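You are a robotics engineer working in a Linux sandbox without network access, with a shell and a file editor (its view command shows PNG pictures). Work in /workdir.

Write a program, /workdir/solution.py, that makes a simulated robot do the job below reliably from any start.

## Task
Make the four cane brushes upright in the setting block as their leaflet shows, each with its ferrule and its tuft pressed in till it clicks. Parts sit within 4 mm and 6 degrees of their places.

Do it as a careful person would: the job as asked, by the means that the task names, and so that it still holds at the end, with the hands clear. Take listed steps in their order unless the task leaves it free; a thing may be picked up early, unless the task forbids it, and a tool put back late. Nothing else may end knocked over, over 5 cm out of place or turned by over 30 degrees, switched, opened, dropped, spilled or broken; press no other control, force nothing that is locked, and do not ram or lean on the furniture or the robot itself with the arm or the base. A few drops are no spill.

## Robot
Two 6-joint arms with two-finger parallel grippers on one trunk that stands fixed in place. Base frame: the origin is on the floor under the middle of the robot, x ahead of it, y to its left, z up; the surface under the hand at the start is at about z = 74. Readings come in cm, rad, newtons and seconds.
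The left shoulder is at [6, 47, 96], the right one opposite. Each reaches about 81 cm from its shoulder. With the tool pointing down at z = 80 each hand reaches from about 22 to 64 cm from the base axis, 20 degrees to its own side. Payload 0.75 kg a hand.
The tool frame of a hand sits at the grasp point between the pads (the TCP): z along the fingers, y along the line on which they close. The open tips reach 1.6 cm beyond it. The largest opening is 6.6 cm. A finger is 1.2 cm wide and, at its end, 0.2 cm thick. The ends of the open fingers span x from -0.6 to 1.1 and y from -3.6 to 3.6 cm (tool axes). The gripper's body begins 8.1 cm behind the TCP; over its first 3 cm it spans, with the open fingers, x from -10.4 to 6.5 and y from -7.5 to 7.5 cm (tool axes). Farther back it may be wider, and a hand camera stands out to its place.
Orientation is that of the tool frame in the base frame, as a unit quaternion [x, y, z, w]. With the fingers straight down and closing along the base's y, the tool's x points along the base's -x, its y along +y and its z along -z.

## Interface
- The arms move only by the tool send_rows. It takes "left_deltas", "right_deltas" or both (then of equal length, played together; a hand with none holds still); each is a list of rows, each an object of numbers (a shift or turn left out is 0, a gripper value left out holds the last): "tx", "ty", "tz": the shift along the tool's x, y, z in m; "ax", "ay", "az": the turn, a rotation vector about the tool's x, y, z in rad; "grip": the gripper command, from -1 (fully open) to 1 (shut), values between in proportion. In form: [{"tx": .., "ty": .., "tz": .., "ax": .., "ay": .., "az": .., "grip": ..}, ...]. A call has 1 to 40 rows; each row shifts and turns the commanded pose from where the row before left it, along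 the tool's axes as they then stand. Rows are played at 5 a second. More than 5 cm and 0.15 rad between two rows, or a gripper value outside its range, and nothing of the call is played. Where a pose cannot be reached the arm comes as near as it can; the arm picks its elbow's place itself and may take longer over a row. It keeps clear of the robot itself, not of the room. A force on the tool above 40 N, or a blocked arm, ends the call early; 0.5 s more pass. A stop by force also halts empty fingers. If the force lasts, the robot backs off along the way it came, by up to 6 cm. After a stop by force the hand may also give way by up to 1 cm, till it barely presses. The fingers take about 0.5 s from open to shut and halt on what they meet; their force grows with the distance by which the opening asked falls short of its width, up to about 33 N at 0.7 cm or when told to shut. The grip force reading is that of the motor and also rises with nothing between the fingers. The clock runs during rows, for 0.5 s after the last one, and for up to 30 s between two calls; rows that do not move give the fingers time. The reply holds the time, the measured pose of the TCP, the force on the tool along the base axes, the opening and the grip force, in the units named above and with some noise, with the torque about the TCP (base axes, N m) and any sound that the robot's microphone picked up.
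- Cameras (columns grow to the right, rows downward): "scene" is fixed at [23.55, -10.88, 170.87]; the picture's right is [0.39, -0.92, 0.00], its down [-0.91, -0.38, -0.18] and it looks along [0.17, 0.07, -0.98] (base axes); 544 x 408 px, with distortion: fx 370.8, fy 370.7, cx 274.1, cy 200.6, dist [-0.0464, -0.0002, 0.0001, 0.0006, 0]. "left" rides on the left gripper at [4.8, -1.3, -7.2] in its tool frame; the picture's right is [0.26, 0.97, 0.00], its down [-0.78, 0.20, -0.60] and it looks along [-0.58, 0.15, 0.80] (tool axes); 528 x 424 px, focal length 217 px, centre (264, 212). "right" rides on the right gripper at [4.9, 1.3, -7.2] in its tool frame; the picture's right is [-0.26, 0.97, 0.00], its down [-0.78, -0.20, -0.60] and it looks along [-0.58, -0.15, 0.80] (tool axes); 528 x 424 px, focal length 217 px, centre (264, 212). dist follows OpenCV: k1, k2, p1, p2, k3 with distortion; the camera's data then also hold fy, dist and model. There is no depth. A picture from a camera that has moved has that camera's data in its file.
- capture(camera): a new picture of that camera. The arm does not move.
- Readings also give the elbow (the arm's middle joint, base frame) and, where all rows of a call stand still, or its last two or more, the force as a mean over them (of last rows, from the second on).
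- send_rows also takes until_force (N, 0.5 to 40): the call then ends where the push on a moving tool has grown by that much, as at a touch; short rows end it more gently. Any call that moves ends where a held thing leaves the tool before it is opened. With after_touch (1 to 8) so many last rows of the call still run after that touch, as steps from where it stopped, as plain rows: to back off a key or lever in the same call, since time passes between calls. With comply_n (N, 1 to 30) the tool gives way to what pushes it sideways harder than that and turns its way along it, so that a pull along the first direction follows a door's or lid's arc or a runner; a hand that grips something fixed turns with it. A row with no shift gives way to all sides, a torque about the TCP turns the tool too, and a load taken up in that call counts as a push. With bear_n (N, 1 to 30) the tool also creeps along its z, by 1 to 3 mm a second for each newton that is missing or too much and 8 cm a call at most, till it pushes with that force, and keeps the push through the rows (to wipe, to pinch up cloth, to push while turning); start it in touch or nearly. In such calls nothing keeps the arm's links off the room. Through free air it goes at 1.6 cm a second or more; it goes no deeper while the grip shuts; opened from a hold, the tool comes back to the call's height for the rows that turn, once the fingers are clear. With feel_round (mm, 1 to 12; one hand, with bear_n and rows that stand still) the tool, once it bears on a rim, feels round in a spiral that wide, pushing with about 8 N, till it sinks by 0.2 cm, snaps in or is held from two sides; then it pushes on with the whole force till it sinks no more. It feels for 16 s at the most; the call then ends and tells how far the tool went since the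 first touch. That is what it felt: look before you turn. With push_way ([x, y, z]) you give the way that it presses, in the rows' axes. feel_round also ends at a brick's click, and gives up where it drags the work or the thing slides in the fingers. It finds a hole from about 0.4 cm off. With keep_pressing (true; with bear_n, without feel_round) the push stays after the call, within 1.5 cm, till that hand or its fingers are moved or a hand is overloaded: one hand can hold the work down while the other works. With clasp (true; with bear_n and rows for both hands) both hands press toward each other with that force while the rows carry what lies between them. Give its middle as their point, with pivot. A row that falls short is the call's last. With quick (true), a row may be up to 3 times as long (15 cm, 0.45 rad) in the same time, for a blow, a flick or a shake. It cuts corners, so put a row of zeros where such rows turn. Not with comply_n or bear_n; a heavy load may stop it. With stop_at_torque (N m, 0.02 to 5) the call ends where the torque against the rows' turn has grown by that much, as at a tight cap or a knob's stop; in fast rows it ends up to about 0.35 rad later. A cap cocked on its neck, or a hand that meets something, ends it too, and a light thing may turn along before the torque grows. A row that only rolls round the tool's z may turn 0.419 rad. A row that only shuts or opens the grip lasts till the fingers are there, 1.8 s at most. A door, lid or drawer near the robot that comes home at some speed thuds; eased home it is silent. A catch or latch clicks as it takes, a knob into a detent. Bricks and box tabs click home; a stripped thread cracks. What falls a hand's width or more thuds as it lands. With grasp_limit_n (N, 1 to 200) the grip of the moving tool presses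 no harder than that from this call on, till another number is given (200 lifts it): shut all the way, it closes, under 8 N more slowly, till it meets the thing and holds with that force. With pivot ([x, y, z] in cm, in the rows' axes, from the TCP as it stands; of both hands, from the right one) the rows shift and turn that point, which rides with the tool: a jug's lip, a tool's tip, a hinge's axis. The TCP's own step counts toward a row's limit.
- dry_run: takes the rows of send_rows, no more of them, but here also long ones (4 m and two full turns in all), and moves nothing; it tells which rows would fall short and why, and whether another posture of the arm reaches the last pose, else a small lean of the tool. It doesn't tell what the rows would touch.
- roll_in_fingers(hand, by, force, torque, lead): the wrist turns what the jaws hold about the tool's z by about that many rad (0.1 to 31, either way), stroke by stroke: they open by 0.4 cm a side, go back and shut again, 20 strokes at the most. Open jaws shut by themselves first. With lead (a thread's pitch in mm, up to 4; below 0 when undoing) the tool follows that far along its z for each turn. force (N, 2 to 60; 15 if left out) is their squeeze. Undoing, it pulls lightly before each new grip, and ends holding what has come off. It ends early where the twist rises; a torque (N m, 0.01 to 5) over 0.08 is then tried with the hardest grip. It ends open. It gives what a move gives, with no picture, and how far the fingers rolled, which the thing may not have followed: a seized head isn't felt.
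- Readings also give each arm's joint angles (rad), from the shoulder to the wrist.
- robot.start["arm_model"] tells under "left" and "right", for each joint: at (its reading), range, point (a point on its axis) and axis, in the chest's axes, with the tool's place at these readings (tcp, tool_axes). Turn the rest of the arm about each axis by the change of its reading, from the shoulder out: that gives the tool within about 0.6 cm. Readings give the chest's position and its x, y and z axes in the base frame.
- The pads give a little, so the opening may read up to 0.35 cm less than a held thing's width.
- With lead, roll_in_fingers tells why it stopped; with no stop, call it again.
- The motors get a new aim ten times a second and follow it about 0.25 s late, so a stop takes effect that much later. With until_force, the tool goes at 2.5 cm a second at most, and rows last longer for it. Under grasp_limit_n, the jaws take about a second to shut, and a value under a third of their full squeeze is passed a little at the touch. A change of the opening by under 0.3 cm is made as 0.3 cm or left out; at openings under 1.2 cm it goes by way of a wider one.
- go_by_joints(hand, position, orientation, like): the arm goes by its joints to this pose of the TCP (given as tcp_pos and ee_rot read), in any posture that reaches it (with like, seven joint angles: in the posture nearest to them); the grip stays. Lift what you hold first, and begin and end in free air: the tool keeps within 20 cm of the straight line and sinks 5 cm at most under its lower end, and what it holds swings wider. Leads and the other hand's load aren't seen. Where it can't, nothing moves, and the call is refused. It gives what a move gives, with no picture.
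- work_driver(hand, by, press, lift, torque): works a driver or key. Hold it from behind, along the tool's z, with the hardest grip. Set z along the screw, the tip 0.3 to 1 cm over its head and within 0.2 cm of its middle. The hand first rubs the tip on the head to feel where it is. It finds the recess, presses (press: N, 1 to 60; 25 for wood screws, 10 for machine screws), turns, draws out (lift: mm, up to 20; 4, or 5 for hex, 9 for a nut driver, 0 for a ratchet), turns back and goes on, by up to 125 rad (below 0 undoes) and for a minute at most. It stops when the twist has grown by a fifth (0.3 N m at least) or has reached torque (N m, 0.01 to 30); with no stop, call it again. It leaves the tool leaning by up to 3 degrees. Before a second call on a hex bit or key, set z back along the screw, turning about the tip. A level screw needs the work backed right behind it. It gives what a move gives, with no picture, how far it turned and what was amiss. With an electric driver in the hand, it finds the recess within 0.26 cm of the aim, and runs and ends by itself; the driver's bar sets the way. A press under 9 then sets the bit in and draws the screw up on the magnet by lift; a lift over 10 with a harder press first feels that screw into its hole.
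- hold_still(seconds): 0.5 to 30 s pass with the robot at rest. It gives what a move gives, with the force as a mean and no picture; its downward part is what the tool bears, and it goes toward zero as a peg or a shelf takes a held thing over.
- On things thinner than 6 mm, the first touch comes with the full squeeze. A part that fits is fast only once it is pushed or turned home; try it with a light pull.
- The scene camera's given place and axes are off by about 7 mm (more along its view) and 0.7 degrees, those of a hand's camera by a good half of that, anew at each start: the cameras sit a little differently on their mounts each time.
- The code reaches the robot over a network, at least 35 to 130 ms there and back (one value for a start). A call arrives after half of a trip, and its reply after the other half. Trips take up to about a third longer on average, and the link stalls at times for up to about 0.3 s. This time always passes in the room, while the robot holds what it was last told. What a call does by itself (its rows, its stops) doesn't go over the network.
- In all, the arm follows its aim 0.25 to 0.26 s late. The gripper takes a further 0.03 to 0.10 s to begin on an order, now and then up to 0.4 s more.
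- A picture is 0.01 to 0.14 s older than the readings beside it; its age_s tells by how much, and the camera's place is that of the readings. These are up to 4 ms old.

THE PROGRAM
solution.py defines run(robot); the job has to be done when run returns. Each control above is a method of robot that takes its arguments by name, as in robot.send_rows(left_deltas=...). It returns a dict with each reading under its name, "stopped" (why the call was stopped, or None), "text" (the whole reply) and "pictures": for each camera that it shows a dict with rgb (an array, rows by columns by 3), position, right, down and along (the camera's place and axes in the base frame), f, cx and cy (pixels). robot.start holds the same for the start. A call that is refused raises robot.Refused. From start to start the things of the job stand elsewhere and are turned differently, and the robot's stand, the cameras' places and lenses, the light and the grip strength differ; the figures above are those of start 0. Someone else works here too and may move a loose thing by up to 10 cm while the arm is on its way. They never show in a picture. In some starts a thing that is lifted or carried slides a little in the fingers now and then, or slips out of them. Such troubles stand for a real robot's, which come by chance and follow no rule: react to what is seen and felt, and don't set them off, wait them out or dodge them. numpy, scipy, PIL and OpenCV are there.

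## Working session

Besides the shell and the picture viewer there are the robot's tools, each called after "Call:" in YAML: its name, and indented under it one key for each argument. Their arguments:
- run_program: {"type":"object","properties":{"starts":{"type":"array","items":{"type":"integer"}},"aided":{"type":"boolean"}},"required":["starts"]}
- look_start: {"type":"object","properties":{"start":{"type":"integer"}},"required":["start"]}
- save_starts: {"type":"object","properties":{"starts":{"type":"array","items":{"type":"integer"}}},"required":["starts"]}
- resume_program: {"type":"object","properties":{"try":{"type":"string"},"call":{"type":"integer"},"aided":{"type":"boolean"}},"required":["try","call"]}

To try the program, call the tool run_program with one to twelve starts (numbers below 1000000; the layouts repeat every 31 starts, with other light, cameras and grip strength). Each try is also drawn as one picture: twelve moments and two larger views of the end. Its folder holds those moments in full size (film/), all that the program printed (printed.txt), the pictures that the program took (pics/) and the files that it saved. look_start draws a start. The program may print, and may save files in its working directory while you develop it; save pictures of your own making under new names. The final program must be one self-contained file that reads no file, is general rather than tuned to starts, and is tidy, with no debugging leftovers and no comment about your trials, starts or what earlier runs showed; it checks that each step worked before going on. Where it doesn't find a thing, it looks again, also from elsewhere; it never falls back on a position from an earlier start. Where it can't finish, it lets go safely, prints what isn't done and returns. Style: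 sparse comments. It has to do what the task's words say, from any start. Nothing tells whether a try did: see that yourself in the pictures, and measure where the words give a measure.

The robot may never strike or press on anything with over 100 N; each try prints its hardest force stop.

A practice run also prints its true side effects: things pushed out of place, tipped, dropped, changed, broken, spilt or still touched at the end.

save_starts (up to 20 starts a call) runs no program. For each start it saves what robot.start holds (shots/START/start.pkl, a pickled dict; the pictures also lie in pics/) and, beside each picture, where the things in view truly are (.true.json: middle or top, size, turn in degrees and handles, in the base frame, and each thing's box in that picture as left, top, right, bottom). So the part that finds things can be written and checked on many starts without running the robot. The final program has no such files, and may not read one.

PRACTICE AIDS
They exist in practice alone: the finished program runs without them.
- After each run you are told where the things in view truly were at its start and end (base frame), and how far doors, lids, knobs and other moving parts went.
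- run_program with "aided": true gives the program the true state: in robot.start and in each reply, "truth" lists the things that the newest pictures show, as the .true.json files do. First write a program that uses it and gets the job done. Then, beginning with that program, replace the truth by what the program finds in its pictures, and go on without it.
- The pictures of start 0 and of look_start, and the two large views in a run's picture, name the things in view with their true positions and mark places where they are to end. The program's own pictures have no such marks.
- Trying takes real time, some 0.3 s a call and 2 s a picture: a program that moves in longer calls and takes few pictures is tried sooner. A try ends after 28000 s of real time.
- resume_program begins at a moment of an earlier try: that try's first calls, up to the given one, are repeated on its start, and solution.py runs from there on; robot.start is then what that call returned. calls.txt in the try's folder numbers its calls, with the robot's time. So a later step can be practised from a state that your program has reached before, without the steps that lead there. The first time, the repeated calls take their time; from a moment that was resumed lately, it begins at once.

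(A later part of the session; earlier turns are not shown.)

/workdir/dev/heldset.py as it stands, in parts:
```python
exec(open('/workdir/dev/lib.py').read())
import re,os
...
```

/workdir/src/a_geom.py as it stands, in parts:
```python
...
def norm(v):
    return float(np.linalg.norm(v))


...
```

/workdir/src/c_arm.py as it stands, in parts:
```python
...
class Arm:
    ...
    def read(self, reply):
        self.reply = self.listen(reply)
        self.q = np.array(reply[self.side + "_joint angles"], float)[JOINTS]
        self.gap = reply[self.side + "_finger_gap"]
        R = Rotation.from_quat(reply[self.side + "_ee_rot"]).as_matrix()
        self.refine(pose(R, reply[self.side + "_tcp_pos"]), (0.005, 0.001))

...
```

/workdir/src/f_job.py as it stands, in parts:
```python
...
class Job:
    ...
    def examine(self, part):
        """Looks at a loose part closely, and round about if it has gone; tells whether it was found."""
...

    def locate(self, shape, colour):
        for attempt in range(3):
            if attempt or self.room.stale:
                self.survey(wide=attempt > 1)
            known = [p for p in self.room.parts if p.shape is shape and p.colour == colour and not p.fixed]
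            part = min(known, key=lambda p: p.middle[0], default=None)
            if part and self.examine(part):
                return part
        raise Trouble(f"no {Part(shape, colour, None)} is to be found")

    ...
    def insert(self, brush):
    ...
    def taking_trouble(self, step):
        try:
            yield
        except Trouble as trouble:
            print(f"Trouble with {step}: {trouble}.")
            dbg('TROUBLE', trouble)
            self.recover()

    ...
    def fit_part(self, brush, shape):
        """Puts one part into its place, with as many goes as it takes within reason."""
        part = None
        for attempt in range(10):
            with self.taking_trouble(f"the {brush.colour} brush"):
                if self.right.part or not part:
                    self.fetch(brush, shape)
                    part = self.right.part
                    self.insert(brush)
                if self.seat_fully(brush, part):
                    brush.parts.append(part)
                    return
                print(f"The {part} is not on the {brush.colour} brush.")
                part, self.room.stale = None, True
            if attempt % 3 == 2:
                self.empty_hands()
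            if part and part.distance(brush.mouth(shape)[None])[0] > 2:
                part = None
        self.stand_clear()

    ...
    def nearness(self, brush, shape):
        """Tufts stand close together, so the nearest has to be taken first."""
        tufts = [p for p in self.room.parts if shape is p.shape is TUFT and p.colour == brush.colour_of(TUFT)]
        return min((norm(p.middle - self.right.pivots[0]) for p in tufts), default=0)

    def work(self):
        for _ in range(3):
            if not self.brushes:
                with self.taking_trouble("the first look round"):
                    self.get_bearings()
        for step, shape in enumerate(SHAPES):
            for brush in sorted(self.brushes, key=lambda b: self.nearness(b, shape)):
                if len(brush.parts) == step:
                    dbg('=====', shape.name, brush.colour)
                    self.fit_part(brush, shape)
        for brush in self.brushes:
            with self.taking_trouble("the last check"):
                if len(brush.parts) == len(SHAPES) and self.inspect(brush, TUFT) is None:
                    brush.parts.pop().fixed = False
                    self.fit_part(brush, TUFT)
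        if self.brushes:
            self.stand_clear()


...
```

```bash
cd /workdir && cat src/b_vision.py
```

```text
# ---------------------------------------------------------------- pictures

def camera_pose(picture):
    axes = np.array([picture["right"], picture["down"], picture["along"]], float).T
    return pose(Rotation.from_matrix(axes).as_matrix(), picture["position"])


def sample(image, uv):
    uv = np.asarray(uv, np.float32)
    flat = uv.reshape(-1, 2)
    rows = np.pad(flat, ((0, -len(flat) % 512), (0, 0))).reshape(-1, 512, 2)
    out = cv2.remap(image, rows, None, cv2.INTER_LINEAR)
    return out.reshape(-1, *image.shape[2:])[:len(flat)].reshape(uv.shape[:-1] + image.shape[2:])


def likeness(tones, paints):
    """From 0 to 1: how well each tone fits its paint."""
    z = (tones - paints[..., :3]) / paints[..., 3:]
    return 1 / (1 + ((z * z).sum(-1) / 8) ** 2)


class View:
    """A picture with the pose T of its camera in the room; grey is the table's colour for that camera."""

    def __init__(self, picture, T=None, grey=150):
        self.T = camera_pose(picture) if T is None else T
        self.f = np.array([picture["f"], picture.get("fy", picture["f"])], np.float32)
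        self.centre = np.array([picture["cx"], picture["cy"]], np.float32)
        self.k1 = float(picture["dist"][0]) if "dist" in picture else 0.0
        self.image = cv2.GaussianBlur(np.asarray(picture["rgb"], np.float32), (0, 0), 0.6) * np.float32(150 / grey)
        r, g, b = np.log((self.image + 15) / 165).transpose(2, 0, 1)
        self.tones = np.dstack([(r + g + b) / 3, r - g, (r + g) / 2 - b])
        self.free = np.pad(np.ones(np.subtract(self.image.shape[:2], 8), np.float32), 4)
        self.fields = {}

    @property
    def eye(self):
        return self.T[:3, 3]

    def project(self, points):
        points = carry(inv(self.T), points)
        xy = points[..., :2] / np.maximum(points[..., 2:], 0.01)
        if self.k1:
            xy = xy * (1 + self.k1 * np.minimum((xy * xy).sum(-1, keepdims=True), 2))
        return self.centre + self.f * xy

    def on_level(self, uv, z):
        """Where the rays through these pixels meet the height z."""
        rays = np.c_[(uv - self.centre) / self.f, np.ones(len(uv))] @ self.T[:3, :3].T
        return self.eye + rays * (z - self.eye[2]) / np.minimum(rays[:, 2:], -1e-3)

    def hide_fingers(self, tool, gap):
        for corners in finger_corners(gap):
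            uv = self.project(carry(tool, corners))
            far = [uv[2] + 600 * unit(uv[3] - uv[2]), uv[1] + 600 * unit(uv[0] - uv[1])]
            cv2.fillPoly(self.free, [np.int32(np.round([uv[1], uv[2], *far]))], 0)

    def without(self, points):
        """The same view with all that these points span blanked out."""
        view = copy.copy(self)
        view.free, view.fields = self.free.copy(), {}
        cv2.fillConvexPoly(view.free, cv2.convexHull(np.int32(np.clip(self.project(points), -9999, 9999))), 0)
        return view

    def shows(self, uv):
        return sample(self.free, uv) > 0.99

    def field(self, blur):
        """Edge directions as doubled angles, with their contrast levelled."""
        if not self.fields:
            g = np.log(self.image + 12)
            gx, gy = cv2.Sobel(g, -1, 1, 0) / 8, cv2.Sobel(g, -1, 0, 1) / 8
            a, b, c = (gx * gx).sum(2), (gy * gy).sum(2), (gx * gy).sum(2)
            level = a + b + 0.002 + 0.5 * cv2.GaussianBlur(a + b, (0, 0), 2.5)
            clear = cv2.erode(self.free, np.ones((5, 5), np.uint8))
            self.fields[0] = np.dstack([a - b, 2 * c]) * (clear / level)[..., None]
        if blur not in self.fields:
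            self.fields[blur] = cv2.GaussianBlur(self.fields[0], (0, 0), blur) * np.float32(np.hypot(1, blur / 1.2))
        return self.fields[blur]

    def edges(self, uv, normals, reach, paints):
        """How far the nearest strong edge lies along each normal, and the trust in it.

        With paints, an edge counts only if it has that paint behind it and another in front.
        """
        t = np.arange(-reach - 3, reach + 3.01, 0.5)
        across = uv[:, None] + normals[:, None] * t[:, None]
        profile = sample(self.image, across)
        g = np.linalg.norm(profile[:, 6:-4] - profile[:, 4:-6], axis=2)
        t = t[5:-5]
        trust = np.clip((g - 2.5) / 6, 0, 1) * self.shows(across[:, 3:-7])
        trust[:, 1:-1] *= (g[:, 1:-1] >= g[:, :-2]) & (g[:, 1:-1] > g[:, 2:])
        trust[:, [0, -1]] = 0
        if paints is None:
            trust *= self.shows(across[:, 10:])
        else:
            like = likeness(sample(self.tones, across), paints[:, None])
            trust *= np.clip(2.5 * (like[:, :-10] - 0.7 * like[:, 10:]), 0, 1)
        i = np.clip((g * trust * np.exp(-0.5 * (t / reach) ** 2)).argmax(1), 1, len(t) - 2)
        k = np.arange(len(i))
        a, b, c = g[k, i - 1], g[k, i], g[k, i + 1]
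        return t[i] + 0.25 * np.clip((a - c) / np.minimum(a - 2 * b + c, -1e-6), -1, 1), trust[k, i]


def anneal(score, count):
    """Random search, coarse to fine, for the best of six parameters that are each known to within 1."""
    rng = np.random.default_rng(0)
    X = rng.normal(size=(count, 6))
    X[0] = 0
    for blur, step in ((1, 0.3), (1, 0.2), (0.5, 0.12), (0.5, 0.08), (0.25, 0.04), (0.25, 0.02), (0.25, 0)):
        value = score(X, blur) - 0.002 * (X * X).sum(1)
        best = X[np.argsort(-value)[:30]]
        X = np.vstack([best, best[rng.integers(30, size=count // 3)] + step * rng.normal(size=(count // 3, 6))])
    return best[0]


class Fit:
    """The pose of a model in one or more views, near a guess.

    spread holds the guess's uncertainty as turns (rad) and shifts along the axes of the frame about;
    search is the coarseness in pixels of a first random search. Gives T, count (the outline's points
    that lie on edges), support (their share of those in sight) and information.
    """

    def __init__(self, views, model, guess, spread, about=None, search=None, reaches=(4, 3, 2, 2), tries=2400):
        about = guess if about is None else about
        spread = np.asarray(spread, float)
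        local = inv(about) @ guess

        def moved(X):
            steps = np.tile(np.eye(4), (len(X), 1, 1))
            steps[:, :3, :3] = Rotation.from_rotvec(X[:, :3] * spread[:3]).as_matrix()
            steps[:, :3, 3] = X[:, 3:] * spread[3:]
            return about @ steps @ local

        x = np.zeros(6)
        if search:
            x = anneal(lambda X, blur: sum(model.score(view, moved(X), max(1.0, blur * search)) for view in views), tries)
        self.T = moved(x[None])[0]
        for reach in reaches:
            poses = moved(x + 1e-3 * np.eye(7, 6, -1))
            rows, self.traces = [], []
            for view in views:
                outlines = [model.outline(carry(inv(T), view.eye), carry(inv(guess), view.eye)) for T in poses]
                uv, *nudged = (view.project(carry(T, o[0])) for T, o in zip(poses, outlines))
                points, tangents, paints = outlines[0]
                normals = unit(view.project(carry(poses[0], points + 1e-3 * tangents)) - uv)[:, ::-1] * [1, -1]
                J = ((np.array(nudged) - uv) * normals).sum(2).T / 1e-3
                rows.append(np.c_[J, np.array(view.edges(uv, normals, reach, paints)).T, view.shows(uv - normals)])
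                self.traces.append(uv)
            rows = np.vstack(rows)
            J, (offset, trust, in_sight) = rows[:, :6], rows[:, 6:].T
            # Blur and glints make an outline look a pixel fatter or thinner; that is a seventh unknown.
            J, step = np.c_[J, np.full(len(J), float(paints is not None))], np.zeros(7)
            for _ in range(8):
                weight = trust / (1 + ((offset - J @ step) / (0.35 * reach)) ** 2) ** 2
                H = J.T @ (J * weight[:, None])
                step = np.linalg.solve(4 * H + np.eye(7), 4 * J.T @ (weight * offset) - np.r_[x, 0])
            x = x + step[:6]
            self.T, self.x, self.weight = moved(x[None])[0], x, weight
            self.count = float(weight.sum())
            self.support = self.count / max(in_sight.sum(), 1)
            self.information = H[:6, :6] / np.outer(spread, spread)


# ---------------------------------------------------------------- what things look like

def line(a, b, n):
    a, b = np.asarray(a, float), np.asarray(b, float)
    return a + ((np.arange(n) + 0.5) / n)[:, None] * (b - a), np.tile(unit(b - a), (n, 1))


def loop(corners, counts):
    return [line(corners[i], corners[(i + 1) % 4], counts[i % 2]) for i in range(4)]


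def level_box(x0, x1, y0, y1, z, counts):
    return loop([(x0, y1, z), (x0, y0, z), (x1, y0, z), (x1, y1, z)], counts)


class Edges:
    """A thing known by sharp edges that are fixed on it."""

    def __init__(self, pieces):
        self.points, self.tangents = (np.vstack(column) for column in zip(*pieces))

    def outline(self, eye, judge):
        return self.points, self.tangents, None

    def score(self, view, poses, blur):
        points, tangents = (a[::1 + len(a) // 160] for a in (self.points, self.tangents))
        uv, on = (view.project(p @ poses[:, :3, :3].transpose(0, 2, 1) + poses[:, None, :3, 3])
                  for p in (points, points + 0.02 * tangents))
        F, dx, dy = sample(view.field(blur), uv), *(on - uv).transpose(2, 0, 1)
        agree = (F[..., 0] * (dy * dy - dx * dx) - 2 * F[..., 1] * dx * dy) / (dx * dx + dy * dy + 1e-12)
        return np.clip(agree, -0.3, 0.9).mean(-1)


def block_edges():
    pieces = level_box(-3.2, 3.2, -13, 13, 0, (40, 12))
    spokes = np.array([heading(a) for a in np.arange(16) * 22.5])
    for y in HOLES:
        pieces.append((spokes * 0.865 + [0, y, 0], np.cross(UP, spokes)))
        pieces += level_box(-2.81, -1.59, y - 1.21, y + 1.21, 0.03, (6, 4))
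    pieces += loop([(-3.23, 5.5, -0.62), (-3.23, -5.5, -0.62), (-3.23, -5.5, -2.17), (-3.23, 5.5, -2.17)], (14, 3))
    pieces.append(line((-3.2, 13, -2.78), (-3.2, -13, -2.78), 16))
    return Edges(pieces)


BLOCK = block_edges()
LEAFLET = Edges(loop([(0, 21, 0), (0, -21, 0), (15.6, -21, 25.3), (15.6, 21, 25.3)], (40, 24)))
FINGER_EDGE = np.array([(-1.96, 0.523, -3.77), (-0.07, 0.011, 1.56), (0.92, 0.059, 1.68), (1.49, 1.406, -1.27)])


def finger_corners(gap):
    return [(FINGER_EDGE + [0, gap / 2, 0]) * [1, side, 1] for side in (1, -1)]


def finger_edges(gap):
    return Edges([line(c[i], c[i + 1], n) for c in finger_corners(gap) for i, n in enumerate((30, 5, 24))])


@functools.lru_cache(None)
def hand_points(gap):
    """Points all over the fingers, the gripper's body and the wrist, in the tool's frame."""
    def slab(xs, ys, z, step):
        grid = [np.linspace(a, b, int(abs(b - a) / step) + 2) for a, b in (xs, ys)]
        return np.array([(x, y, z) for x in grid[0] for y in grid[1]])
    finger = np.vstack([slab((-0.07 - 0.355 * d, 0.92 + 0.2 * d), (gap / 2 + 0.09 * d, gap / 2 + 0.2 + 0.42 * d), 1.65 - d, 1)
                        for d in (0, 0.7, 1.5, 2.5, 3.5, 5, 6.5, 8, 9.7)])
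    body = [slab((-10.4, 6.5), (-7.5, 7.5), z, 1.5) for z in (-8.1, -11.1)]
    wrist = [slab((-5, 6.5), (-5, 5), z, 2) for z in (-14, -17, -20, -23)]
    return np.vstack([finger, finger * [1, -1, 1], *body, *wrist])


# Brightness, redness and yellowness as logarithms relative to the table, then the spread of each.
PAINTS = {
    "copper": (-0.72, 0.47, 0.66, 0.35, 0.07, 0.14),
    "green": (-0.4, 0.06, 0.40, 0.40, 0.045, 0.10),
    "pale": (-0.35, 0.12, 0.30, 0.45, 0.035, 0.08),
    "red": (-1.1, 0.97, 0.58, 0.45, 0.16, 0.12),
    "blue": (-0.9, -0.3, -0.64, 0.45, 0.10, 0.15),
    "black": (-1.45, 0.04, 0.04, 0.28, 0.04, 0.06),
    "white": (-0.1, 0.05, 0.13, 0.30, 0.025, 0.04),
    "collar": (-0.85, 0.18, 0.44, 0.42, 0.03, 0.06),
    "stem": (-0.42, 0.17, 0.44, 0.30, 0.03, 0.06),
    "bore": (-1.3, 0.15, 0.35, 0.30, 0.12, 0.20),
    "flax": (-0.88, 0.2, 0.72, 0.33, 0.04, 0.14),
    "iris": (-1.12, -0.18, 0.28, 0.40, 0.07, 0.10),
    "pine": (-1.2, 0.53, 0.69, 0.40, 0.09, 0.13),
    "coconut": (-1.48, 0.21, 0.26, 0.30, 0.06, 0.10),
}


class Turned:
    """A round thing, known by its painted bands (s0, r0, s1, r1, paint, points) from foot to top.

    rims are its ends and the seams between bands: (s, outward, r, rounding, paint, points). bore is the radius of
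    a dark opening in the top; its near edge then stands in for the top's outline.
    """

    def __init__(self, bands, rims, bore=0):
        self.bands, self.rims, self.bore = bands, rims, bore
        rows = [(s0 + (s1 - s0) * k, r0 + (r1 - r0) * k, *PAINTS[paint])
                for s0, r0, s1, r1, paint, n in bands for k in (np.arange(n // 3 + 1) + 0.5) / (n // 3 + 1)]
        self.rungs = np.array(rows)

    def outline(self, eye, judge):
        """Points, tangents (clockwise) and paints of the outline; the eye called judge decides which arcs show."""
        d = max(np.hypot(eye[0], eye[1]), 1e-3)
        e = np.array([eye[0], eye[1], 0]) / d
        f = np.array([-e[1], e[0], 0])
        pieces = []
        for s0, r0, s1, r1, paint, n in self.bands:
            w = np.arccos(np.clip((r0 + (r1 - r0) / (s1 - s0) * (eye[2] - s0)) / d, -1, 1))
            for side in (1, -1):
                u = e * np.cos(w) + side * f * np.sin(w)
                points, tangents = line(UP * s0 + u * r0, UP * s1 + u * r1, n)
                pieces.append((points, -side * tangents, np.tile(PAINTS[paint], (n, 1))))
        for s, outward, r, rounding, paint, n in self.rims:
            t = ((np.arange(n)[:, None] + 0.5) / n * 2 - 1) * 1.3
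            if self.bore and outward > 0 and judge[2] > s:
                r, rounding, t = self.bore, 0, 0.8 * t
            elif outward * (judge[2] - s) > 0 and not 0 < s < self.bands[-1][2]:
                t += np.pi
            s -= outward * rounding
            points = UP * s + (r - rounding) * (e * np.cos(t) + f * np.sin(t))
            tangents = outward * np.sign(np.cos(t)) * (f * np.cos(t) - e * np.sin(t))
            points += rounding * unit(np.cross(tangents, points - eye))
            pieces.append((points, tangents, np.tile(PAINTS[paint], (n, 1))))
        return [np.vstack(column) for column in zip(*pieces)]

    def score(self, view, poses, blur, unseen=0.2):
        """From 0 to 1: how much of each paint lies just inside the outline and not just outside."""
        feet, axes = poses[:, None, :3, 3], poses[:, None, :3, 2]
        s, r, paints = self.rungs[:, :1], self.rungs[:, 1:2], self.rungs[:, 2:]
        rays = feet + axes * s.mean() - view.eye
        margin = (0.7 + 1.3 * blur) * np.linalg.norm(rays, axis=2, keepdims=True) / view.f[0]
        rays = unit(rays)
        sideways = unit(np.cross(axes, rays))
        front, upward, along = np.cross(axes, sideways), np.cross(rays, sideways), (axes * rays).sum(2, keepdims=True)
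        inset = np.maximum(r - margin, 0.3 * r)
        inner = [feet + axes * s + side * sideways * inset + front * np.sqrt(r * r - inset ** 2) for side in (1, -1)]
        outer = [feet + axes * s + side * sideways * (r + margin) for side in (1, -1)]
        paints = [paints, paints]
        for at, outward, radius, _, paint, _ in self.rims:
            end = not 0 < at < self.bands[-1][2]
            rim = feet + axes * at + upward * radius * (outward * np.abs(along) if end else along)
            cap = 2 * radius * np.maximum(-outward * along, 0) * (end and radius > 0.5)
            inner += [rim - outward * upward * (np.minimum(margin, 0.5) + cap)] * 2
            outer += [rim + outward * upward * margin] * 2
            paints += [np.array([PAINTS[paint]])] * 2
        for side in (1, 1, -1, -1) if self.bore else ():
            top = feet + axes * self.rims[-1][0]
            inner.append(top + side * sideways * 0.4 * self.bore)
            outer.append(top + side * sideways * (self.bore + 0.15))
            paints.append(np.array([PAINTS["bore"]]))
        paints = np.vstack(paints)
        inner, outer = (view.project(np.concatenate(points, 1)) for points in (inner, outer))
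        seen = view.shows(inner)
        inner, outer = (likeness(sample(view.tones, uv), paints) for uv in (inner, outer))
        return np.where(seen, inner - 0.7 * outer, unseen).mean(1)

    def presence(self, view, T):
        """The score of what is in sight, and the share that is."""
        low, high = (self.score(view, T[None], 1.2, unseen)[0] for unseen in (0, 1))
        return low / max(1 - high + low, 0.05), 1 - high + low


def cane_model(colour, held=False):
    return Turned([(0.3, 0.82, 2.7, 0.82, "green", 14), (3.0, 0.97, 7.6, 0.97, colour, 10),
                   (7.95, 0.82, 8.35, 0.82, "green", 2), (8.75, 0.7, 10.0, 0.7, "pale", 10)],
                  [(0, -1, 0.8, 0.25, "green", 10), (2.76, -1, 0.95, 0.1, colour, 10), (7.8, 1, 0.93, 0.05, colour, 10),
                   (10.2, 1, 0.7, 0.1, "pale", 10)])


def ferrule_model(colour, held=False):
    rims = [(0, -1, 0.94, 0.08, "copper", 14), (1.8, 1, 0.94, 0.08, "copper", 8)]
    return Turned([(0.12, 0.94, 0.9 if held else 1.65, 0.94, "copper", 12)], rims, bore=0.77 * held)


def tuft_model(colour, held=False):
    bands = [(1.6, 0.86, 3.3, 0.86, "collar", 8), (3.8, 0.78, 7.0, 1.28, colour, 16)]
    rims = [(1.4, -1, 0.86, 0.2, "collar", 8), (3.45, -1, 0.72, 0, colour, 10)]
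    if held:
        return Turned([(0.2, 0.405, 1.1, 0.405, "stem", 20)] + bands, rims + [(0, -1, 0.385, 0.15, "stem", 8)])
    return Turned(bands, rims)


def socket_model(colour, capped):
    """The top of a cane that stands in the block."""
    bands = [(5.5, 0.98, 7.5, 0.98, colour, 4), (7.95, 0.83, 8.3, 0.83, "green", 2)]
    top = (8.6, 0.94, 10.0, 0.94, "copper", 14) if capped else (8.7, 0.7, 10.0, 0.7, "pale", 14)
    seams = [(7.8, 1, 0.85, 0, colour, 6)] + [(8.4, -1, 0.94, 0, "copper", 10)] * capped
    return Turned(bands + [top], seams + [(10.2, 1, top[1], 0.1, "pale", 8)], bore=0.41)


class Shape:
    """A kind of part: its looks, its radii along its length, how it may rest and how it is taken and put in.

    holds are distances from the foot at which to take it. approaches are (opening, height of the fingers over
    their usual place, cost). entry is the way in as (tilt in degrees, shift toward the low side, depth of the foot).
    push is in newtons.
    """

    def __init__(self, name, model, stations, radii, standing, lying, holds, approaches, depth, entry, leeway, push):
        self.name, self.model, self.stations, self.radii = name, model, stations, radii
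        self.length, self.lying, self.holds, self.hold, self.approaches = stations[-1], lying, holds, holds[0], approaches
        self.depth, self.entry, self.leeway, self.push = depth, entry, leeway, push
        self.stances = [upright(UP * (TABLE + standing))]
        self.stances += [upright(UP * (TABLE + lying[0]), heading(yaw) + UP * lying[1]) for yaw in range(0, 360, 10)]
        self.skin = np.array([UP * s + heading(a) * self.radius(s)
                              for s in np.linspace(0, self.length, 8) for a in range(0, 360, 45)])

    def radius(self, s):
        return np.interp(s, self.stations, self.radii)


CANE = Shape("cane", cane_model, (0, 2.8, 7.8, 10.2), (0.82, 0.95, 0.95, 0.7),
             standing=BLOCK_TOP - TABLE, lying=(1.3, 0), depth=2.2, leeway=0.12, push=3,
             holds=(7.0, 3.7, 1.4, 9.0), approaches=[(3.8, 0, 0), (3.1, 0.2, 4)],
             entry=[(0, 0, -0.4), (0, 0, -0.05), (0, 0, 0.3), (0, 0, 0.6), (0, 0, 0.9)])
FERRULE = Shape("ferrule", ferrule_model, (0, 1.8), (0.95, 0.95),
                standing=0, lying=(0.95, 0), depth=1.8, leeway=0.2, push=12,
                holds=(1.2,), approaches=[(3.8, 0, 0), (3.1, 0.1, 4)],
                entry=[(32, 0.5, -0.4), (32, 0.35, -0.12), (32, 0.1, 0), (32, -0.08, 0.05), (23, -0.18, 0.16),
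                       (15, -0.25, 0.32), (7, -0.3, 0.56), (0, -0.25, 0.9)])
TUFT = Shape("tuft", tuft_model, (0, 1.4, 3.6, 8.5), (0.4, 0.87, 0.87, 1.45),
             standing=0.8, lying=(0.75, 0.08), depth=1.4, leeway=0.14, push=33,
             holds=(2.5, 4.6), approaches=[(5.6, 0, 0), (4.9, 0, 0.7), (4.2, 0, 2), (3.1, 0, 6)],
             entry=[(0, 0, -0.4), (0, 0, -0.05), (0, 0, 0.3), (0, 0, 0.6), (0, 0, 0.85)])
SHAPES = (CANE, FERRULE, TUFT)
```

```bash
cd /workdir && cat src/d_find.py src/e_plan.py; cat dev/dbg.py | head -60
```

```text
# ---------------------------------------------------------------- finding things

def find_fixture(view, model, height):
    """A thing that stands on the table, by a search of all of it: how many of its edge points show, and its pose."""
    places = np.mgrid[30:85:1.25, -45:45:1.5].reshape(2, -1).T
    found = []
    for yaw in range(-60, 61, 4):
        poses = np.tile(pose(rot(UP * np.radians(yaw)), UP * height), (len(places), 1, 1))
        poses[:, :2, 3] = places
        scores = model.score(view, poses, max(2.0, 0.55 * view.f[0] / (view.eye[2] - TABLE)))
        found += [(scores[i], poses[i]) for i in np.argsort(-scores)[:3]]
    fits = [Fit([view], model, T, [0.01, 0.01, 0.05, 1, 1, 0.5], search=4, reaches=(2, 2))
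            for _, T in sorted(found, key=lambda f: -f[0])[:8]]
    fit = max(fits, key=lambda f: f.count)
    dbg('find fixture', np.array([f.support for f in fits]), fit.count, fit.T[:3, 3], bearing(fit.T[:3, 0]))
    return fit.count * (fit.support > 0.45), pose(rot(UP * np.radians(bearing(fit.T[:3, 0]))), [*fit.T[:2, 3], height])


def read_marks(views, block):
    """The colours of the marks at the holes."""
    spots = carry(block, [[(-2.2, y + aside, 0) for aside in (-0.6, 0, 0.6)] for y in HOLES])
    tones = [np.where(v.shows(v.project(spots))[..., None], sample(v.tones, v.project(spots)), np.nan) for v in views]
    tones = np.concatenate(tones, 1)
    if np.isnan(tones).all(1).any():
        raise Trouble("the marks on the block are not all in sight")
    brightness, redness, yellowness = np.nanmedian(tones, 1).T
    red, blue = np.argmax(redness), np.argmin(yellowness)
    rest = [i for i in np.argsort(brightness) if i not in (red, blue)]
    return dict(zip((red, blue, rest[0], rest[-1]), ("red", "blue", "black", "white")))


def resting_spread(T, across, height):
    """How a part at rest may be off: it can turn on the table but hardly tilt."""
    return [0.012, 0.012, 0.06 if lean(T) > 45 else 1e-4, across, across, height]


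def hints(view, shape, model, allowed):
    """Scored poses in which this one view might show the part."""
    s0, _, s1, _, paint, _ = max(model.bands, key=lambda band: band[5])
    like = cv2.GaussianBlur(likeness(view.tones, np.float32(PAINTS[paint])), (0, 0), 1.2) * view.free
    seeds = np.argwhere(like[::2, ::2] > 0.4)[:, ::-1] * 2.0
    poses = []
    for stance in shape.stances:
        key = carry(stance, UP * (s0 + s1) / 2)
        places = view.on_level(seeds, key[2])
        places = places[np.linalg.norm(places - view.eye, axis=1) < 55]
        places = places[np.unique(np.round(places[:, :2] / 0.4) @ [1, 1e4], return_index=True)[1]]
        places = places[allowed(places)]
        poses.append(np.tile(stance, (len(places), 1, 1)))
        poses[-1][:, :3, 3] += places - key
    poses = np.concatenate(poses)
    if not len(poses):
        return []
    scores = np.concatenate([model.score(view, poses[i:i + 4000], 1.5) for i in range(0, len(poses), 4000)])
    return [(scores[i], poses[i]) for i in np.argsort(-scores)[:400] if scores[i] > 0.3]


def unlikeliness(views, shape, T):
    """Canes mostly lie, tufts and ferrules mostly stand, and only a ferrule that stands is dark on top."""
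    lying = lean(T) > 45
    if shape is not FERRULE:
        return 0.06 * (lying == (shape is TUFT))
    top = carry(T, [UP * shape.length / 2]) + UP * shape.length / 2
    darkness = -1 - np.median([sample(view.tones, view.project(top))[0, 0] for view in views])
    return np.clip(darkness if lying else -darkness, 0, 0.25) + 0.03 * lying


def find_parts(views, shape, colour, allowed, most):
    """The best places for such a part, checked against all views: (score, pose), best first."""
    model, middle, tried, found = shape.model(colour), UP * shape.length / 2, [], []
    for _, T in sorted((h for view in views for h in hints(view, shape, model, allowed)), key=lambda h: -h[0]):
        if len(tried) == 3 * most + 2:
            break
        if any(norm(carry(T, middle) - carry(P, middle)) < 1.6 and (lean(T) > 45) == (lean(P) > 45) for P in tried):
            continue
        tried.append(T)
        seeing = [v for v in views if v.shows(v.project(carry(T, shape.skin))).mean() > 0.7 and norm(v.eye - T[:3, 3]) < 60]
        if seeing:
            seeing.sort(key=lambda v: -model.score(v, T[None], 2.5)[0])
            T = Fit(seeing[:3], model, T, resting_spread(T, 0.4, 0.25 if shape is CANE else 0.1),
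                    about=pose(None, carry(T, middle)), search=3, reaches=(), tries=450).T
            scores = sorted((model.score(v, T[None], 1.5)[0] for v in seeing), reverse=True)
            scores = (scores + [0.5 * scores[0]])[:max(2, len(scores) * 3 // 4)]
            found.append((np.mean(scores) - unlikeliness(seeing, shape, T), T))
    best = []
    for score, T in sorted(found, key=lambda f: -f[0]):
        if all(norm(carry(T, middle) - carry(P, middle)) > 1.7 for _, P in best):
            best.append((score, T))
    return best


# ---------------------------------------------------------------- keeping clear

TIP = np.array([0.42, 0.0, 1.0])
HOVER = 5.0


class Part:
    def __init__(self, shape, colour, T):
        self.shape, self.colour, self.T = shape, colour, T
        self.model, self.fixed, self.clicked = shape.model(colour), False, False

    def __str__(self):
        return f"{self.colour} {self.shape.name}".strip()

    @property
    def middle(self):
        return carry(self.T, UP * self.shape.length / 2)

    @property
    def poses(self):
        """A ferrule is the same from either end."""
        flipped = self.T @ pose(rot([np.pi, 0, 0]), UP * self.shape.length)
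        return [self.T, flipped] if self.shape is FERRULE and lean(self.T) > 45 else [self.T]

    def distance(self, points):
        x, y, s = carry(inv(self.T), points).T
        beyond = np.maximum(-s, s - self.shape.length)
        return np.hypot(np.maximum(np.hypot(x, y) - self.shape.radius(s), 0), np.maximum(beyond, 0))


def box_distance(points, T, half):
    return np.linalg.norm(np.maximum(np.abs(carry(inv(T), points)) - half, 0), axis=1)


def grip_on(s, pitch, roll=0):
    """The tool's pose in a part's frame when it holds the part s from its foot."""
    return placing(pointing(roll, pitch), TIP, UP * s)


def between_pads(held):
    """A part's pose in the tool's frame once the closing fingers have centred it."""
    return shifted(held, [0, -carry(held, UP * carry(inv(held), TIP)[2])[1], 0])


def roll_for(tilt, held):
    """The roll about the tool's z that tilts a held part by so many degrees."""
    return 2 * np.arcsin(min(np.sin(np.radians(tilt) / 2) / max(np.hypot(*held[:2, 2]), 0.01), 0.6))


def swing(a, b):
    """Joint readings from a to b; the forearm does not roll while the wrist is nearly straight."""
    path = np.linspace(a, b, int(np.abs(b - a) @ [25, 25, 18, 4, 8, 4] / 1.5) + 2)
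    progress = np.cumsum(np.r_[0, 0.02 + (np.abs(path[1:, 4]) > 0.3)])
    path[:, 3::2] = a[3::2] + np.outer(progress / progress[-1], b[3::2] - a[3::2])
    return list(path)


class Room:
    """What is known to stand on the table, and where the hands fit in between."""

    def __init__(self, arms):
        self.arms, self.block, self.leaflet, self.parts, self.holder = arms, None, None, [], []
        self.stale = False

    def from_leaflet(self, points):
        x, y, z = carry(inv(self.leaflet), points).T
        outside = np.maximum([0.525 * z - 0.85 * x, np.abs(y) - 21, np.maximum(z - 26.5, x - 20)], 0)
        return np.linalg.norm(outside, axis=0) - 0.4

    def on_table(self, points):
        """Whether loose parts may lie at these places."""
        x, y, z = carry(inv(self.block), points).T
        off_block = (np.abs(x) > 3.6) | (np.abs(y) > 13.4) | (z > 1.2)
        return (x > -35) & (x < 20) & (np.abs(y) < 44) & off_block & (self.from_leaflet(points) > 0)

    def note_holder(self):
        """The holder lies under the tufts that stand."""
        feet = np.array([p.T[:3, 3] for p in self.parts if p.shape is TUFT and not p.fixed and lean(p.T) < 45])
        for foot in feet:
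            along = rot(UP * np.radians(bearing(np.linalg.svd(feet - feet.mean(0))[2][0])))
            if all(norm(T[:2, 3] - foot[:2]) > 1.5 for T in self.holder):
                self.holder.append(pose(along, [*foot[:2], TABLE + 1.1]))

    def obstacles(self, arm, skip=None, other_hand=False):
        """A function that gives the distances of points from each thing in the way of this arm."""
        hands = [cKDTree(carry(a.T, hand_points(round(a.gap, 1)))) for a in self.arms if other_hand and a is not arm]
        parts = [p for p in self.parts if p is not skip and p is not arm.part]

        def distances(points):
            beyond = -36.5 - carry(inv(self.block), points)[:, 1]
            clutter = np.maximum(-beyond, points[:, 2] - TABLE - np.interp(beyond, (8, 14), (1.7, 6)))
            rows = [points[:, 2] - TABLE, self.from_leaflet(points), clutter,
                    box_distance(points, shifted(self.block, -1.4 * UP), (3.2, 13, 1.4))]
            rows.append(np.min([rows[0] + 9] + [box_distance(points, T, (2.8, 2.2, 1.1)) for T in self.holder], 0))
            rows += [hand.query(points, distance_upper_bound=12)[0] - 0.5 for hand in hands]
            return np.array(rows + [p.distance(points) for p in parts])
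        return distances

    def ease(self, arm, goal, gap, distances, near=None):
        """The cost of working with the tool at goal, and the posture for it."""
        q = arm.posture(goal) if near is None else arm.posture(goal, near)
        if q is None or abs(q[4]) < 0.22:
            return np.inf, None
        above = arm.posture(shifted(goal, HOVER * UP), q)
        if above is None:
            return np.inf, None
        points = hand_points(gap)
        tips = carry(goal, points[points[:, 2] > 1.6])
        margins = np.r_[0.2 + 0.09 * np.linalg.norm(points - TIP, axis=1), np.full(2 * len(tips), 0.7)]
        points = np.vstack([carry(goal, points), tips + HOVER / 2 * UP, tips + HOVER * UP])
        crowding = (margins / np.maximum(distances(points), 1e-3)).max(1)
        if crowding.max() > 2:
            return np.inf, None
        straight_wrist = min(abs(q[4]), abs(above[4])) if q[4] * above[4] > 0 else 0
        strain = np.maximum([(1 - min(q[2], above[2])) / 0.3, (0.6 - straight_wrist) / 0.2, (q[1] - 1.0) / 0.12], 0)
        return (crowding ** 2).sum() + (strain ** 2).sum() + 0.1 * (q[3] ** 2 + q[5] ** 2), q

    def best_turn(self, arm, frame, grip, gap, distances, tilt=0):
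        """The easiest way round a part's axis for this grip: its cost and the tool's pose in the frame.

        With tilt, there must also be room to roll the part that far about its foot, and the shift
        that goes with the roll must not turn a big joint back.
        """
        best, roll = (np.inf, None), roll_for(tilt, inv(grip))
        for turn in range(0, 360, 8):
            turned = pose(rot(UP * np.radians(turn))) @ grip
            cost, q = self.ease(arm, frame @ turned, gap, distances)
            if tilt and cost < best[0]:
                rolled = placing((frame @ turned)[:3, :3] @ rot(UP * roll), inv(grip)[:3, 3], frame[:3, 3] + 2 * UP)
                inward = max(bearing(rolled[:3, 2]) - arm.radial(frame[:3, 3]), 0)
                cost += 0.5 * self.ease(arm, rolled, 1.8, distances, q)[0] + roll ** 2 + (inward / 12) ** 2
            best = min(best, (cost, turned), key=lambda option: option[0])
        return best

    def route(self, arm, T):
        """Joint readings on a clear way to the pose T, in three legs."""
        q = arm.reaching(T)
        distances, start = self.obstacles(arm, other_hand=True), arm.T
        points = hand_points(round(arm.gap, 1))
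        if arm.part:
            points = np.vstack([points, carry(arm.held, arm.part.shape.skin)])

        def way_out(at, posture, lift, draw):
            path = arm.line(posture, shifted(at, UP * lift - draw * heading(arm.radial(at[:3, 3]))))
            return path and [posture] + path

        def slack(path):
            poses = [arm.chain(p)[0] for p in path]
            clear = np.array([distances(carry(arm.true(p)[0], points)).min() for p in path])
            ends = [np.array([norm(P[:3, 3] - poses[i][:3, 3]) for P in poses]) for i in (0, -1)]
            wanted = np.minimum.reduce([np.full(len(path), 3.0), clear[0] + 0.2 * ends[0], clear[-1] + 0.2 * ends[1]])
            return (clear - wanted).min()

        options = []
        for lifts in ((0, 0), (3, 0), (0, 4), (4, 4), (8, 0), (0, 8), (8, 8), (13, 4), (4, 13), (13, 13), (19, 19)):
            for draw in (0.1, 0.7):
                up, down = way_out(start, arm.q, lifts[0], draw * lifts[0]), way_out(T, q, lifts[1], draw * lifts[1])
                if up and down:
                    legs = [up, swing(up[-1], down[-1]), down[::-1]]
                    options.append((slack(sum(legs, [])), legs))
                    if options[-1][0] > -0.3:
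                        return legs
        if options and max(o[0] for o in options) > -1.2:
            return max(options, key=lambda o: o[0])[1]
        raise NoWay(f"no clear way for the {arm.side} hand")

    def lookout(self, arm, point, toward, spans, slopes):
        """A pose from which the hand's camera sees the point beneath its fingers, looking about toward."""
        distances, points, best = self.obstacles(arm, other_hand=True), hand_points(round(arm.gap, 1)), (np.inf, None)
        for turn, span, slope, aside in itertools.product(range(-40, 41, 10), spans, slopes, (-20, 0, 20)):
            ray = heading(toward + turn) * np.cos(np.radians(slope)) - UP * np.sin(np.radians(slope))
            cost = (turn / 25) ** 2 + (span / spans[0]) ** 2 + ((slope - slopes[0]) / 20) ** 2 + (aside / 30) ** 2
            T = placing(pointing(toward + turn + aside, 78 - slope), arm.mount[:3, 3], point - span * ray)
            q = arm.posture(T) if cost < best[0] else None
            if q is not None and q[2] > 0.5:
                clear = distances(carry(T, points)).min()
                hidden = distances(point - np.outer(np.arange(3.5, span), ray)).min() < 0.8
                cost += (2.5 / max(clear - 1.5, 1e-3)) ** 2 + 5 * hidden
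                best = min(best, (cost, T), key=lambda o: o[0])
        if best[0] > 50:
            raise NoWay(f"the {arm.side} camera finds no place to look from")
        return best[1]


import pickle, time, os
np.set_printoptions(precision=2,suppress=True,linewidth=200)
_F=open('dbg.txt','w')
DBG={'n':0,'truth':None,'t':0,'fits':[],'calls':0,'moves':[]}
def dbg(*a):
    if a[0]=='TROUBLE':
        DBG['tr']=DBG.get('tr',0)+1
        if DBG['tr']>globals().get('MAXTR',99): raise RuntimeError('too many troubles: %s'%a[1])
    print('%6.1f #%d'%(DBG['t'],DBG['calls']),*a,file=_F,flush=True)
def truth(name): return [t for t in (DBG['truth'] or []) if name in t['name']]
def tr(name): return [(t['name'][:8],t['centre'],t['yaw'],t['tilt']) for t in truth(name)]
TRACE=[]
def fmt(T): return '%s/%s'%(T[:3,3],np.degrees(np.arcsin(T[:3,2])).round(1))
def near(name,p):
    t=tr(name); t=min(t,key=lambda t:norm(np.array(t[1])-p)) if t else None; return t and '<%s %d %d>'%t[1:]
def SNAP(J): J.right.look(); return ''
def err(part,brush,found):
    t=truth(part.shape.name)
    if not t: return ''
    i=list(TUFT_FOR).index(brush.colour)
    m=np.array([60.7,-8+HOLES[i],brush.mouth(part.shape)[2]]); rel=part.middle-found
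    t=min(t,key=lambda t:norm(np.array(t['centre'])-m-rel)); return rel-(np.array(t['centre'])-m)
class EndOfLog(BaseException): pass
class Tap:
    def __init__(s,r,replay=None):
        s._r=r; s.Refused=r.Refused; s.log=[]; s.old=[]
        if replay:
            s.dir='/workdir/runs/'+replay[0]; D=pickle.load(open(s.dir+'/dbg.pkl','rb')); s.old=D['log'][:replay[1]]; s.start=D['start']
        else: s.start=r.start
        DBG['truth']=s.start.get('truth')
    def __getattr__(s,n):
        def g(**k):
            i=DBG['calls']
            if i<len(s.old):
                assert s.old[i][0]==n,('replay differs',i,n,s.old[i][0])
                r=dict(s.old[i][2])
                if 'refused' in r:
                    DBG['calls']+=1; s.log.append(s.old[i]); raise s.Refused(r['refused'])
                if n=='capture': r['pictures']={k['camera']:dict(r['pic'],rgb=cv2.imread(s.dir+'/v%04d.png'%(i+1))[...,::-1].copy())}
            else:
                try: r=getattr(s._r,n)(**k)
                except s.Refused as e:
                    DBG['calls']+=1; s.log.append((n,k,{'refused':str(e)})); dbg('REFUSED',n,e); raise
            DBG['calls']+=1
            if r.get('truth') is not None: DBG['truth']=r['truth']
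            DBG['t']=r.get('time_s',DBG['t'])
            extra=[l for l in r['text'].split('\n') if l and not l.startswith(('time_s','left_','right_','chest','left joints','right joints','taken'))]
            if extra: dbg('TEXT',n,extra)
            keep={a:b for a,b in r.items() if a!='pictures'}
            if n=='capture':
                DBG['pic']=p=r['pictures'][k['camera']]; keep['pic']={a:b for a,b in p.items() if a!='rgb'}
                cv2.imwrite('v%04d.png'%DBG['calls'],np.asarray(p['rgb'])[...,::-1])
                VIEWS[DBG['calls']]=dict(side=k['camera'],truth=DBG['truth'],pic=keep['pic'])
            s.log.append((n,k,keep))
            return r
        return g
_Fit=Fit
class Fit(_Fit):
    def __init__(s,views,outline,guess,spread,*a,**k):
        _Fit.__init__(s,views,outline,guess,spread,*a,**k); i=0
```

```bash
cd /workdir && cp -r src old/src_036pre && cat dev/ed.py && cat > /tmp/e6.py <<'EOF'
import sys; sys.path.insert(0,'/workdir/dev')
p='/workdir/src/f_job.py'; s=open(p).read()
def sub(a,b):
    global s
    assert s.count(a)==1,(s.count(a),a)
    s=s.replace(a,b)
sub('''    def locate(self, shape, colour):
        for attempt in range(3):''','''    def locate(self, shape, colour):
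        """Finds a loose part; if it is not where it was last seen, the whole table is looked over again."""
        for attempt in range(3):''')
sub('''            if part and self.examine(part):
                return part
''','''            if part:
                before = part.middle
                if self.examine(part) and (attempt or norm(part.middle - before) < 3):
                    return part
''')
sub('''        for attempt in range(10):
            with self.taking_trouble(f"the {brush.colour} brush"):''','''        for attempt in range(6):
            with self.taking_trouble(f"the {brush.colour} brush"):''')
sub('''            for brush in sorted(self.brushes, key=lambda b: self.nearness(b, shape)):''','''            for brush in 2 * sorted(self.brushes, key=lambda b: self.nearness(b, shape)):''')
open(p,'w').write(s)
EOF
python3 /tmp/e6.py; sed -n 60,200p dev/dbg.py; cat dev/mock.py | head -80
```

```text
def sub(f,a,b,c=1):
    s=open(f).read(); assert a in s,(f,a); open(f,'w').write(s.replace(a,b) if c==0 else s.replace(a,b,c))
def between(f,a,b,new):
    s=open(f).read(); i=s.index(a); j=s.index(b,i) if b else len(s); open(f,'w').write(s[:i]+new+s[j:])
        _Fit.__init__(s,views,outline,guess,spread,*a,**k); i=0
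        for view,uv in zip(views,getattr(s,'traces',[])):
            DBG['fits'].append(dict(id=view.id,uv=uv,w=s.weight[i:i+len(uv)],T=s.T,VT=view.T.copy(),guess=guess,sup=s.support,x=s.x,k=(type(outline).__name__,len(uv)))); i+=len(uv)
_vi=View.__init__
def _v(self,*a,**k):
    _vi(self,*a,**k); self.id=DBG['calls']
View.__init__=_v
_look=Arm.look
VIEWS={}
def look(self,*a,**k):
    v=_look(self,*a,**k)
    VIEWS[v.id].update(T=v.T.copy(),mount=self.mount,gap=self.gap,q=self.q.copy(),grey=self.grey)
    return v
Arm.look=look
_play=Arm.play
def play(self,commands,*a,**k):
    q0,c0=self.q.copy(),self.command.copy()
    try: return _play(self,commands,*a,**k)
    finally: DBG['moves'].append(dict(n=DBG['calls'],side=self.side,q0=q0,c0=c0,cs=np.array(commands),q=self.q.copy(),c=self.command.copy(),T=self.T))
Arm.play=play
_run=run
def run(robot):
    tap=Tap(robot,globals().get('REPLAY'))
    try: _run(tap)
    except Exception as e:
        import traceback; dbg(traceback.format_exc()[-900:]); print('CRASH',repr(e))
    finally: pickle.dump(dict(views=VIEWS,fits=DBG['fits'],log=tap.log,start=tap.start,moves=DBG['moves']),open('dbg.pkl','wb'))
"""python3 dev/mock.py START [drop rate]: runs solution.py on a kinematic fake with oracle vision"""
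import sys,os,pickle,json,glob,time
S=int(sys.argv[1]); RATE=float(sys.argv[2]) if len(sys.argv)>2 else 0
src=open('/workdir/solution.py').read(); os.makedirs('/workdir/runs/off%d'%S,exist_ok=True); os.chdir('/workdir/runs/off%d'%S)
exec(compile(src,'solution.py','exec')); cv2.setNumThreads(1); cv2.imwrite=lambda *a:0
rng=np.random.default_rng(S); B=pose(None,[60.7,-8,BLOCK_TOP]); W=[]; th={}
for f in glob.glob(f'/workdir/shots/{S}/pics/*.true.json'):
    d=json.load(open(f))
    for t in (d if isinstance(d,list) else d['things']): th[t['name'],tuple(t['centre'])]=t
for t in th.values():
    n=t['name']; k=(CANE,n.split('-')[0]) if 'bound' in n else (FERRULE,'') if 'ferrule' in n else (TUFT,n.split()[0]) if n.endswith('tuft') else None
    if k: a=heading(t['yaw']+90) if t['tilt']>45 else UP; W.append(Part(*k,upright(np.array(t['centre'])-a*k[0].length/2,a)))
class Fake:
    class Refused(Exception): pass
    def __init__(s):
        s.start=pickle.load(open(f'/workdir/shots/{S}/start.pkl','rb')); s.A={k:Arm(s,k) for k in ('left','right')}; s.t=0; s.hold={}
        for a in s.A.values(): a.c=a.q.copy()
    def reply(s,text='',stopped=None):
        r=dict(text=text,stopped=stopped,time_s=s.t)
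        for k,a in s.A.items():
            T=a.T; r.update({k+'_joint angles':np.insert(a.q,2,0),k+'_finger_gap':a.gap,k+'_tcp_pos':T[:3,3],k+'_ee_rot':Rotation.from_matrix(T[:3,:3]).as_quat(),k+'_ft_force':[0,0,0]})
        return r
    def go_by_joints(s,hand,position,orientation,like):
        a=s.A[hand]; a.q=np.array(like)[JOINTS]; a.c=a.q.copy(); return s.reply()
    def fall(s,p):
        for y in HOLES:
            seat=Brush('red',carry(B,[0,y,0])).seat(p.shape)
            if norm((p.T[:3,3]-seat[:3,3])[:2])<.4 and p.T[2,3]<seat[2,3]+p.shape.depth-.3: p.T=shifted(seat,UP*.5*(rng.random()<RATE*10)); return
        st=p.shape.stances[0] if p.shape is FERRULE and lean(p.T)<10 and p.T[2,3]<75 else p.shape.stances[1+rng.integers(35)]
        m=p.middle; m[0]=min(m[0],51); p.T=shifted(st,(m-carry(st,UP*p.shape.length/2))*[1,1,0])
    def send_rows(s,**k):
        (side,rows),=k.items(); side=side[:-7]; a=s.A[side]; T=a.chain(a.c)[0]; text=''; assert 0<len(rows)<=40
        for r in rows:
            v=np.array([r.get(x,0) for x in ROW_KEYS]); assert norm(v[:3])<=.05 and norm(v[3:])<=.15,v
            T=T@pose(rot(v[3:]),v[:3]*100); c=a.unchain(T,a.c); assert c is not None; c=2*c-a.unchain(a.chain(c)[0],c); c+=a.unchain(T,c)-a.unchain(a.chain(c)[0],c); a.c=c; s.t+=.2
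            lo,hi=(a.lead(w*np.ones(6),c) for w in (-1,1)); a.q=np.clip(a.q,c-hi,c-lo)
        s.t+=.5; g=(1-rows[-1]['grip'])/2*6.6
        if side in s.hold:
            p,H=s.hold[side]; z0=p.T[2,3]; p.T=a.T@H
            for y in HOLES:
                seat=Brush('red',carry(B,[0,y,0])).seat(p.shape); d=seat[:3,3]-p.T[:3,3]
                if norm(d[:2])<1.3 and abs(d[2])<6 and lean(p.T)<12 and d[2]>-p.shape.depth+.5:
                    q=a.posture(shifted(a.T,np.r_[d[:2],max(d[2],0)]),a.q); a.q=q if q is not None else a.q; p.T=a.T@H
            if p.shape is TUFT and z0>83.45>p.T[2,3] and abs(p.T[0,3]-60.7)<.5: text='heard: snap'
            slip=len(rows)>3 and rng.random()<RATE and len(s.hold)==1
            if g>2 or slip:
                del s.hold[side]
                if not any(h[0] is p for h in s.hold.values()): s.fall(p)
                if slip: a.gap=0; a.c=a.q.copy(); return s.reply(stopped='stopped: the held thing left the tool')
        elif g<1 and a.gap>2:
            for p in W:
                if p.distance(carry(a.T,TIP)[None])[0]<.01: s.hold[side]=(p,inv(a.T)@p.T)
        a.gap=1.7 if side in s.hold else g
        return s.reply(text)
    def capture(s,camera):
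        p=dict(s.start['pictures'][camera],rgb=np.zeros((64,64,3),np.uint8))
        if camera!='scene': a=s.A[camera]; C=a.T@a.given_mount; p.update(position=C[:3,3],right=C[:3,0],down=C[:3,1],along=C[:3,2])
        return dict(s.reply(),pictures={camera:p})
def closest(T): return min(W,key=lambda p:min(norm(P[:3,3]-T[:3,3]) for P in p.poses))
class Fit:
    def __init__(s,views,model,guess,spread,**k):
        s.T=guess; s.support=.7; s.count=50; s.x=np.zeros(6); s.information=np.eye(6); p=closest(guess)
        if isinstance(model,Turned) and model.bands[0][0]<5 and norm(p.T[:3,3]-guess[:3,3])<.8: s.T=shifted(guess,p.T[:3,3]-guess[:3,3])
Turned.presence=lambda s,v,T:(.6*any(norm(P[:3,3]-T[:3,3])<.8 for P in closest(T).poses),1)
LF=pose(None,[68,0 if S==21 else -8,74.5]); find_fixture=lambda v,m,h:(200,B if m is BLOCK else LF); read_marks=lambda v,b:dict(enumerate(TUFT_FOR)); Arm.calibrate=lambda s:True
find_parts=lambda views,shape,colour,allowed,most:[(.7,p.T) for p in W if p.shape is shape and p.colour==colour and allowed(p.middle[None])[0]]
t=time.time(); R=Fake(); run(R); print('robot %.0f s, cpu %.0f s'%(R.t,time.time()-t)); os.system('grep -A14 Traceback dbg.txt | tail -14')
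```

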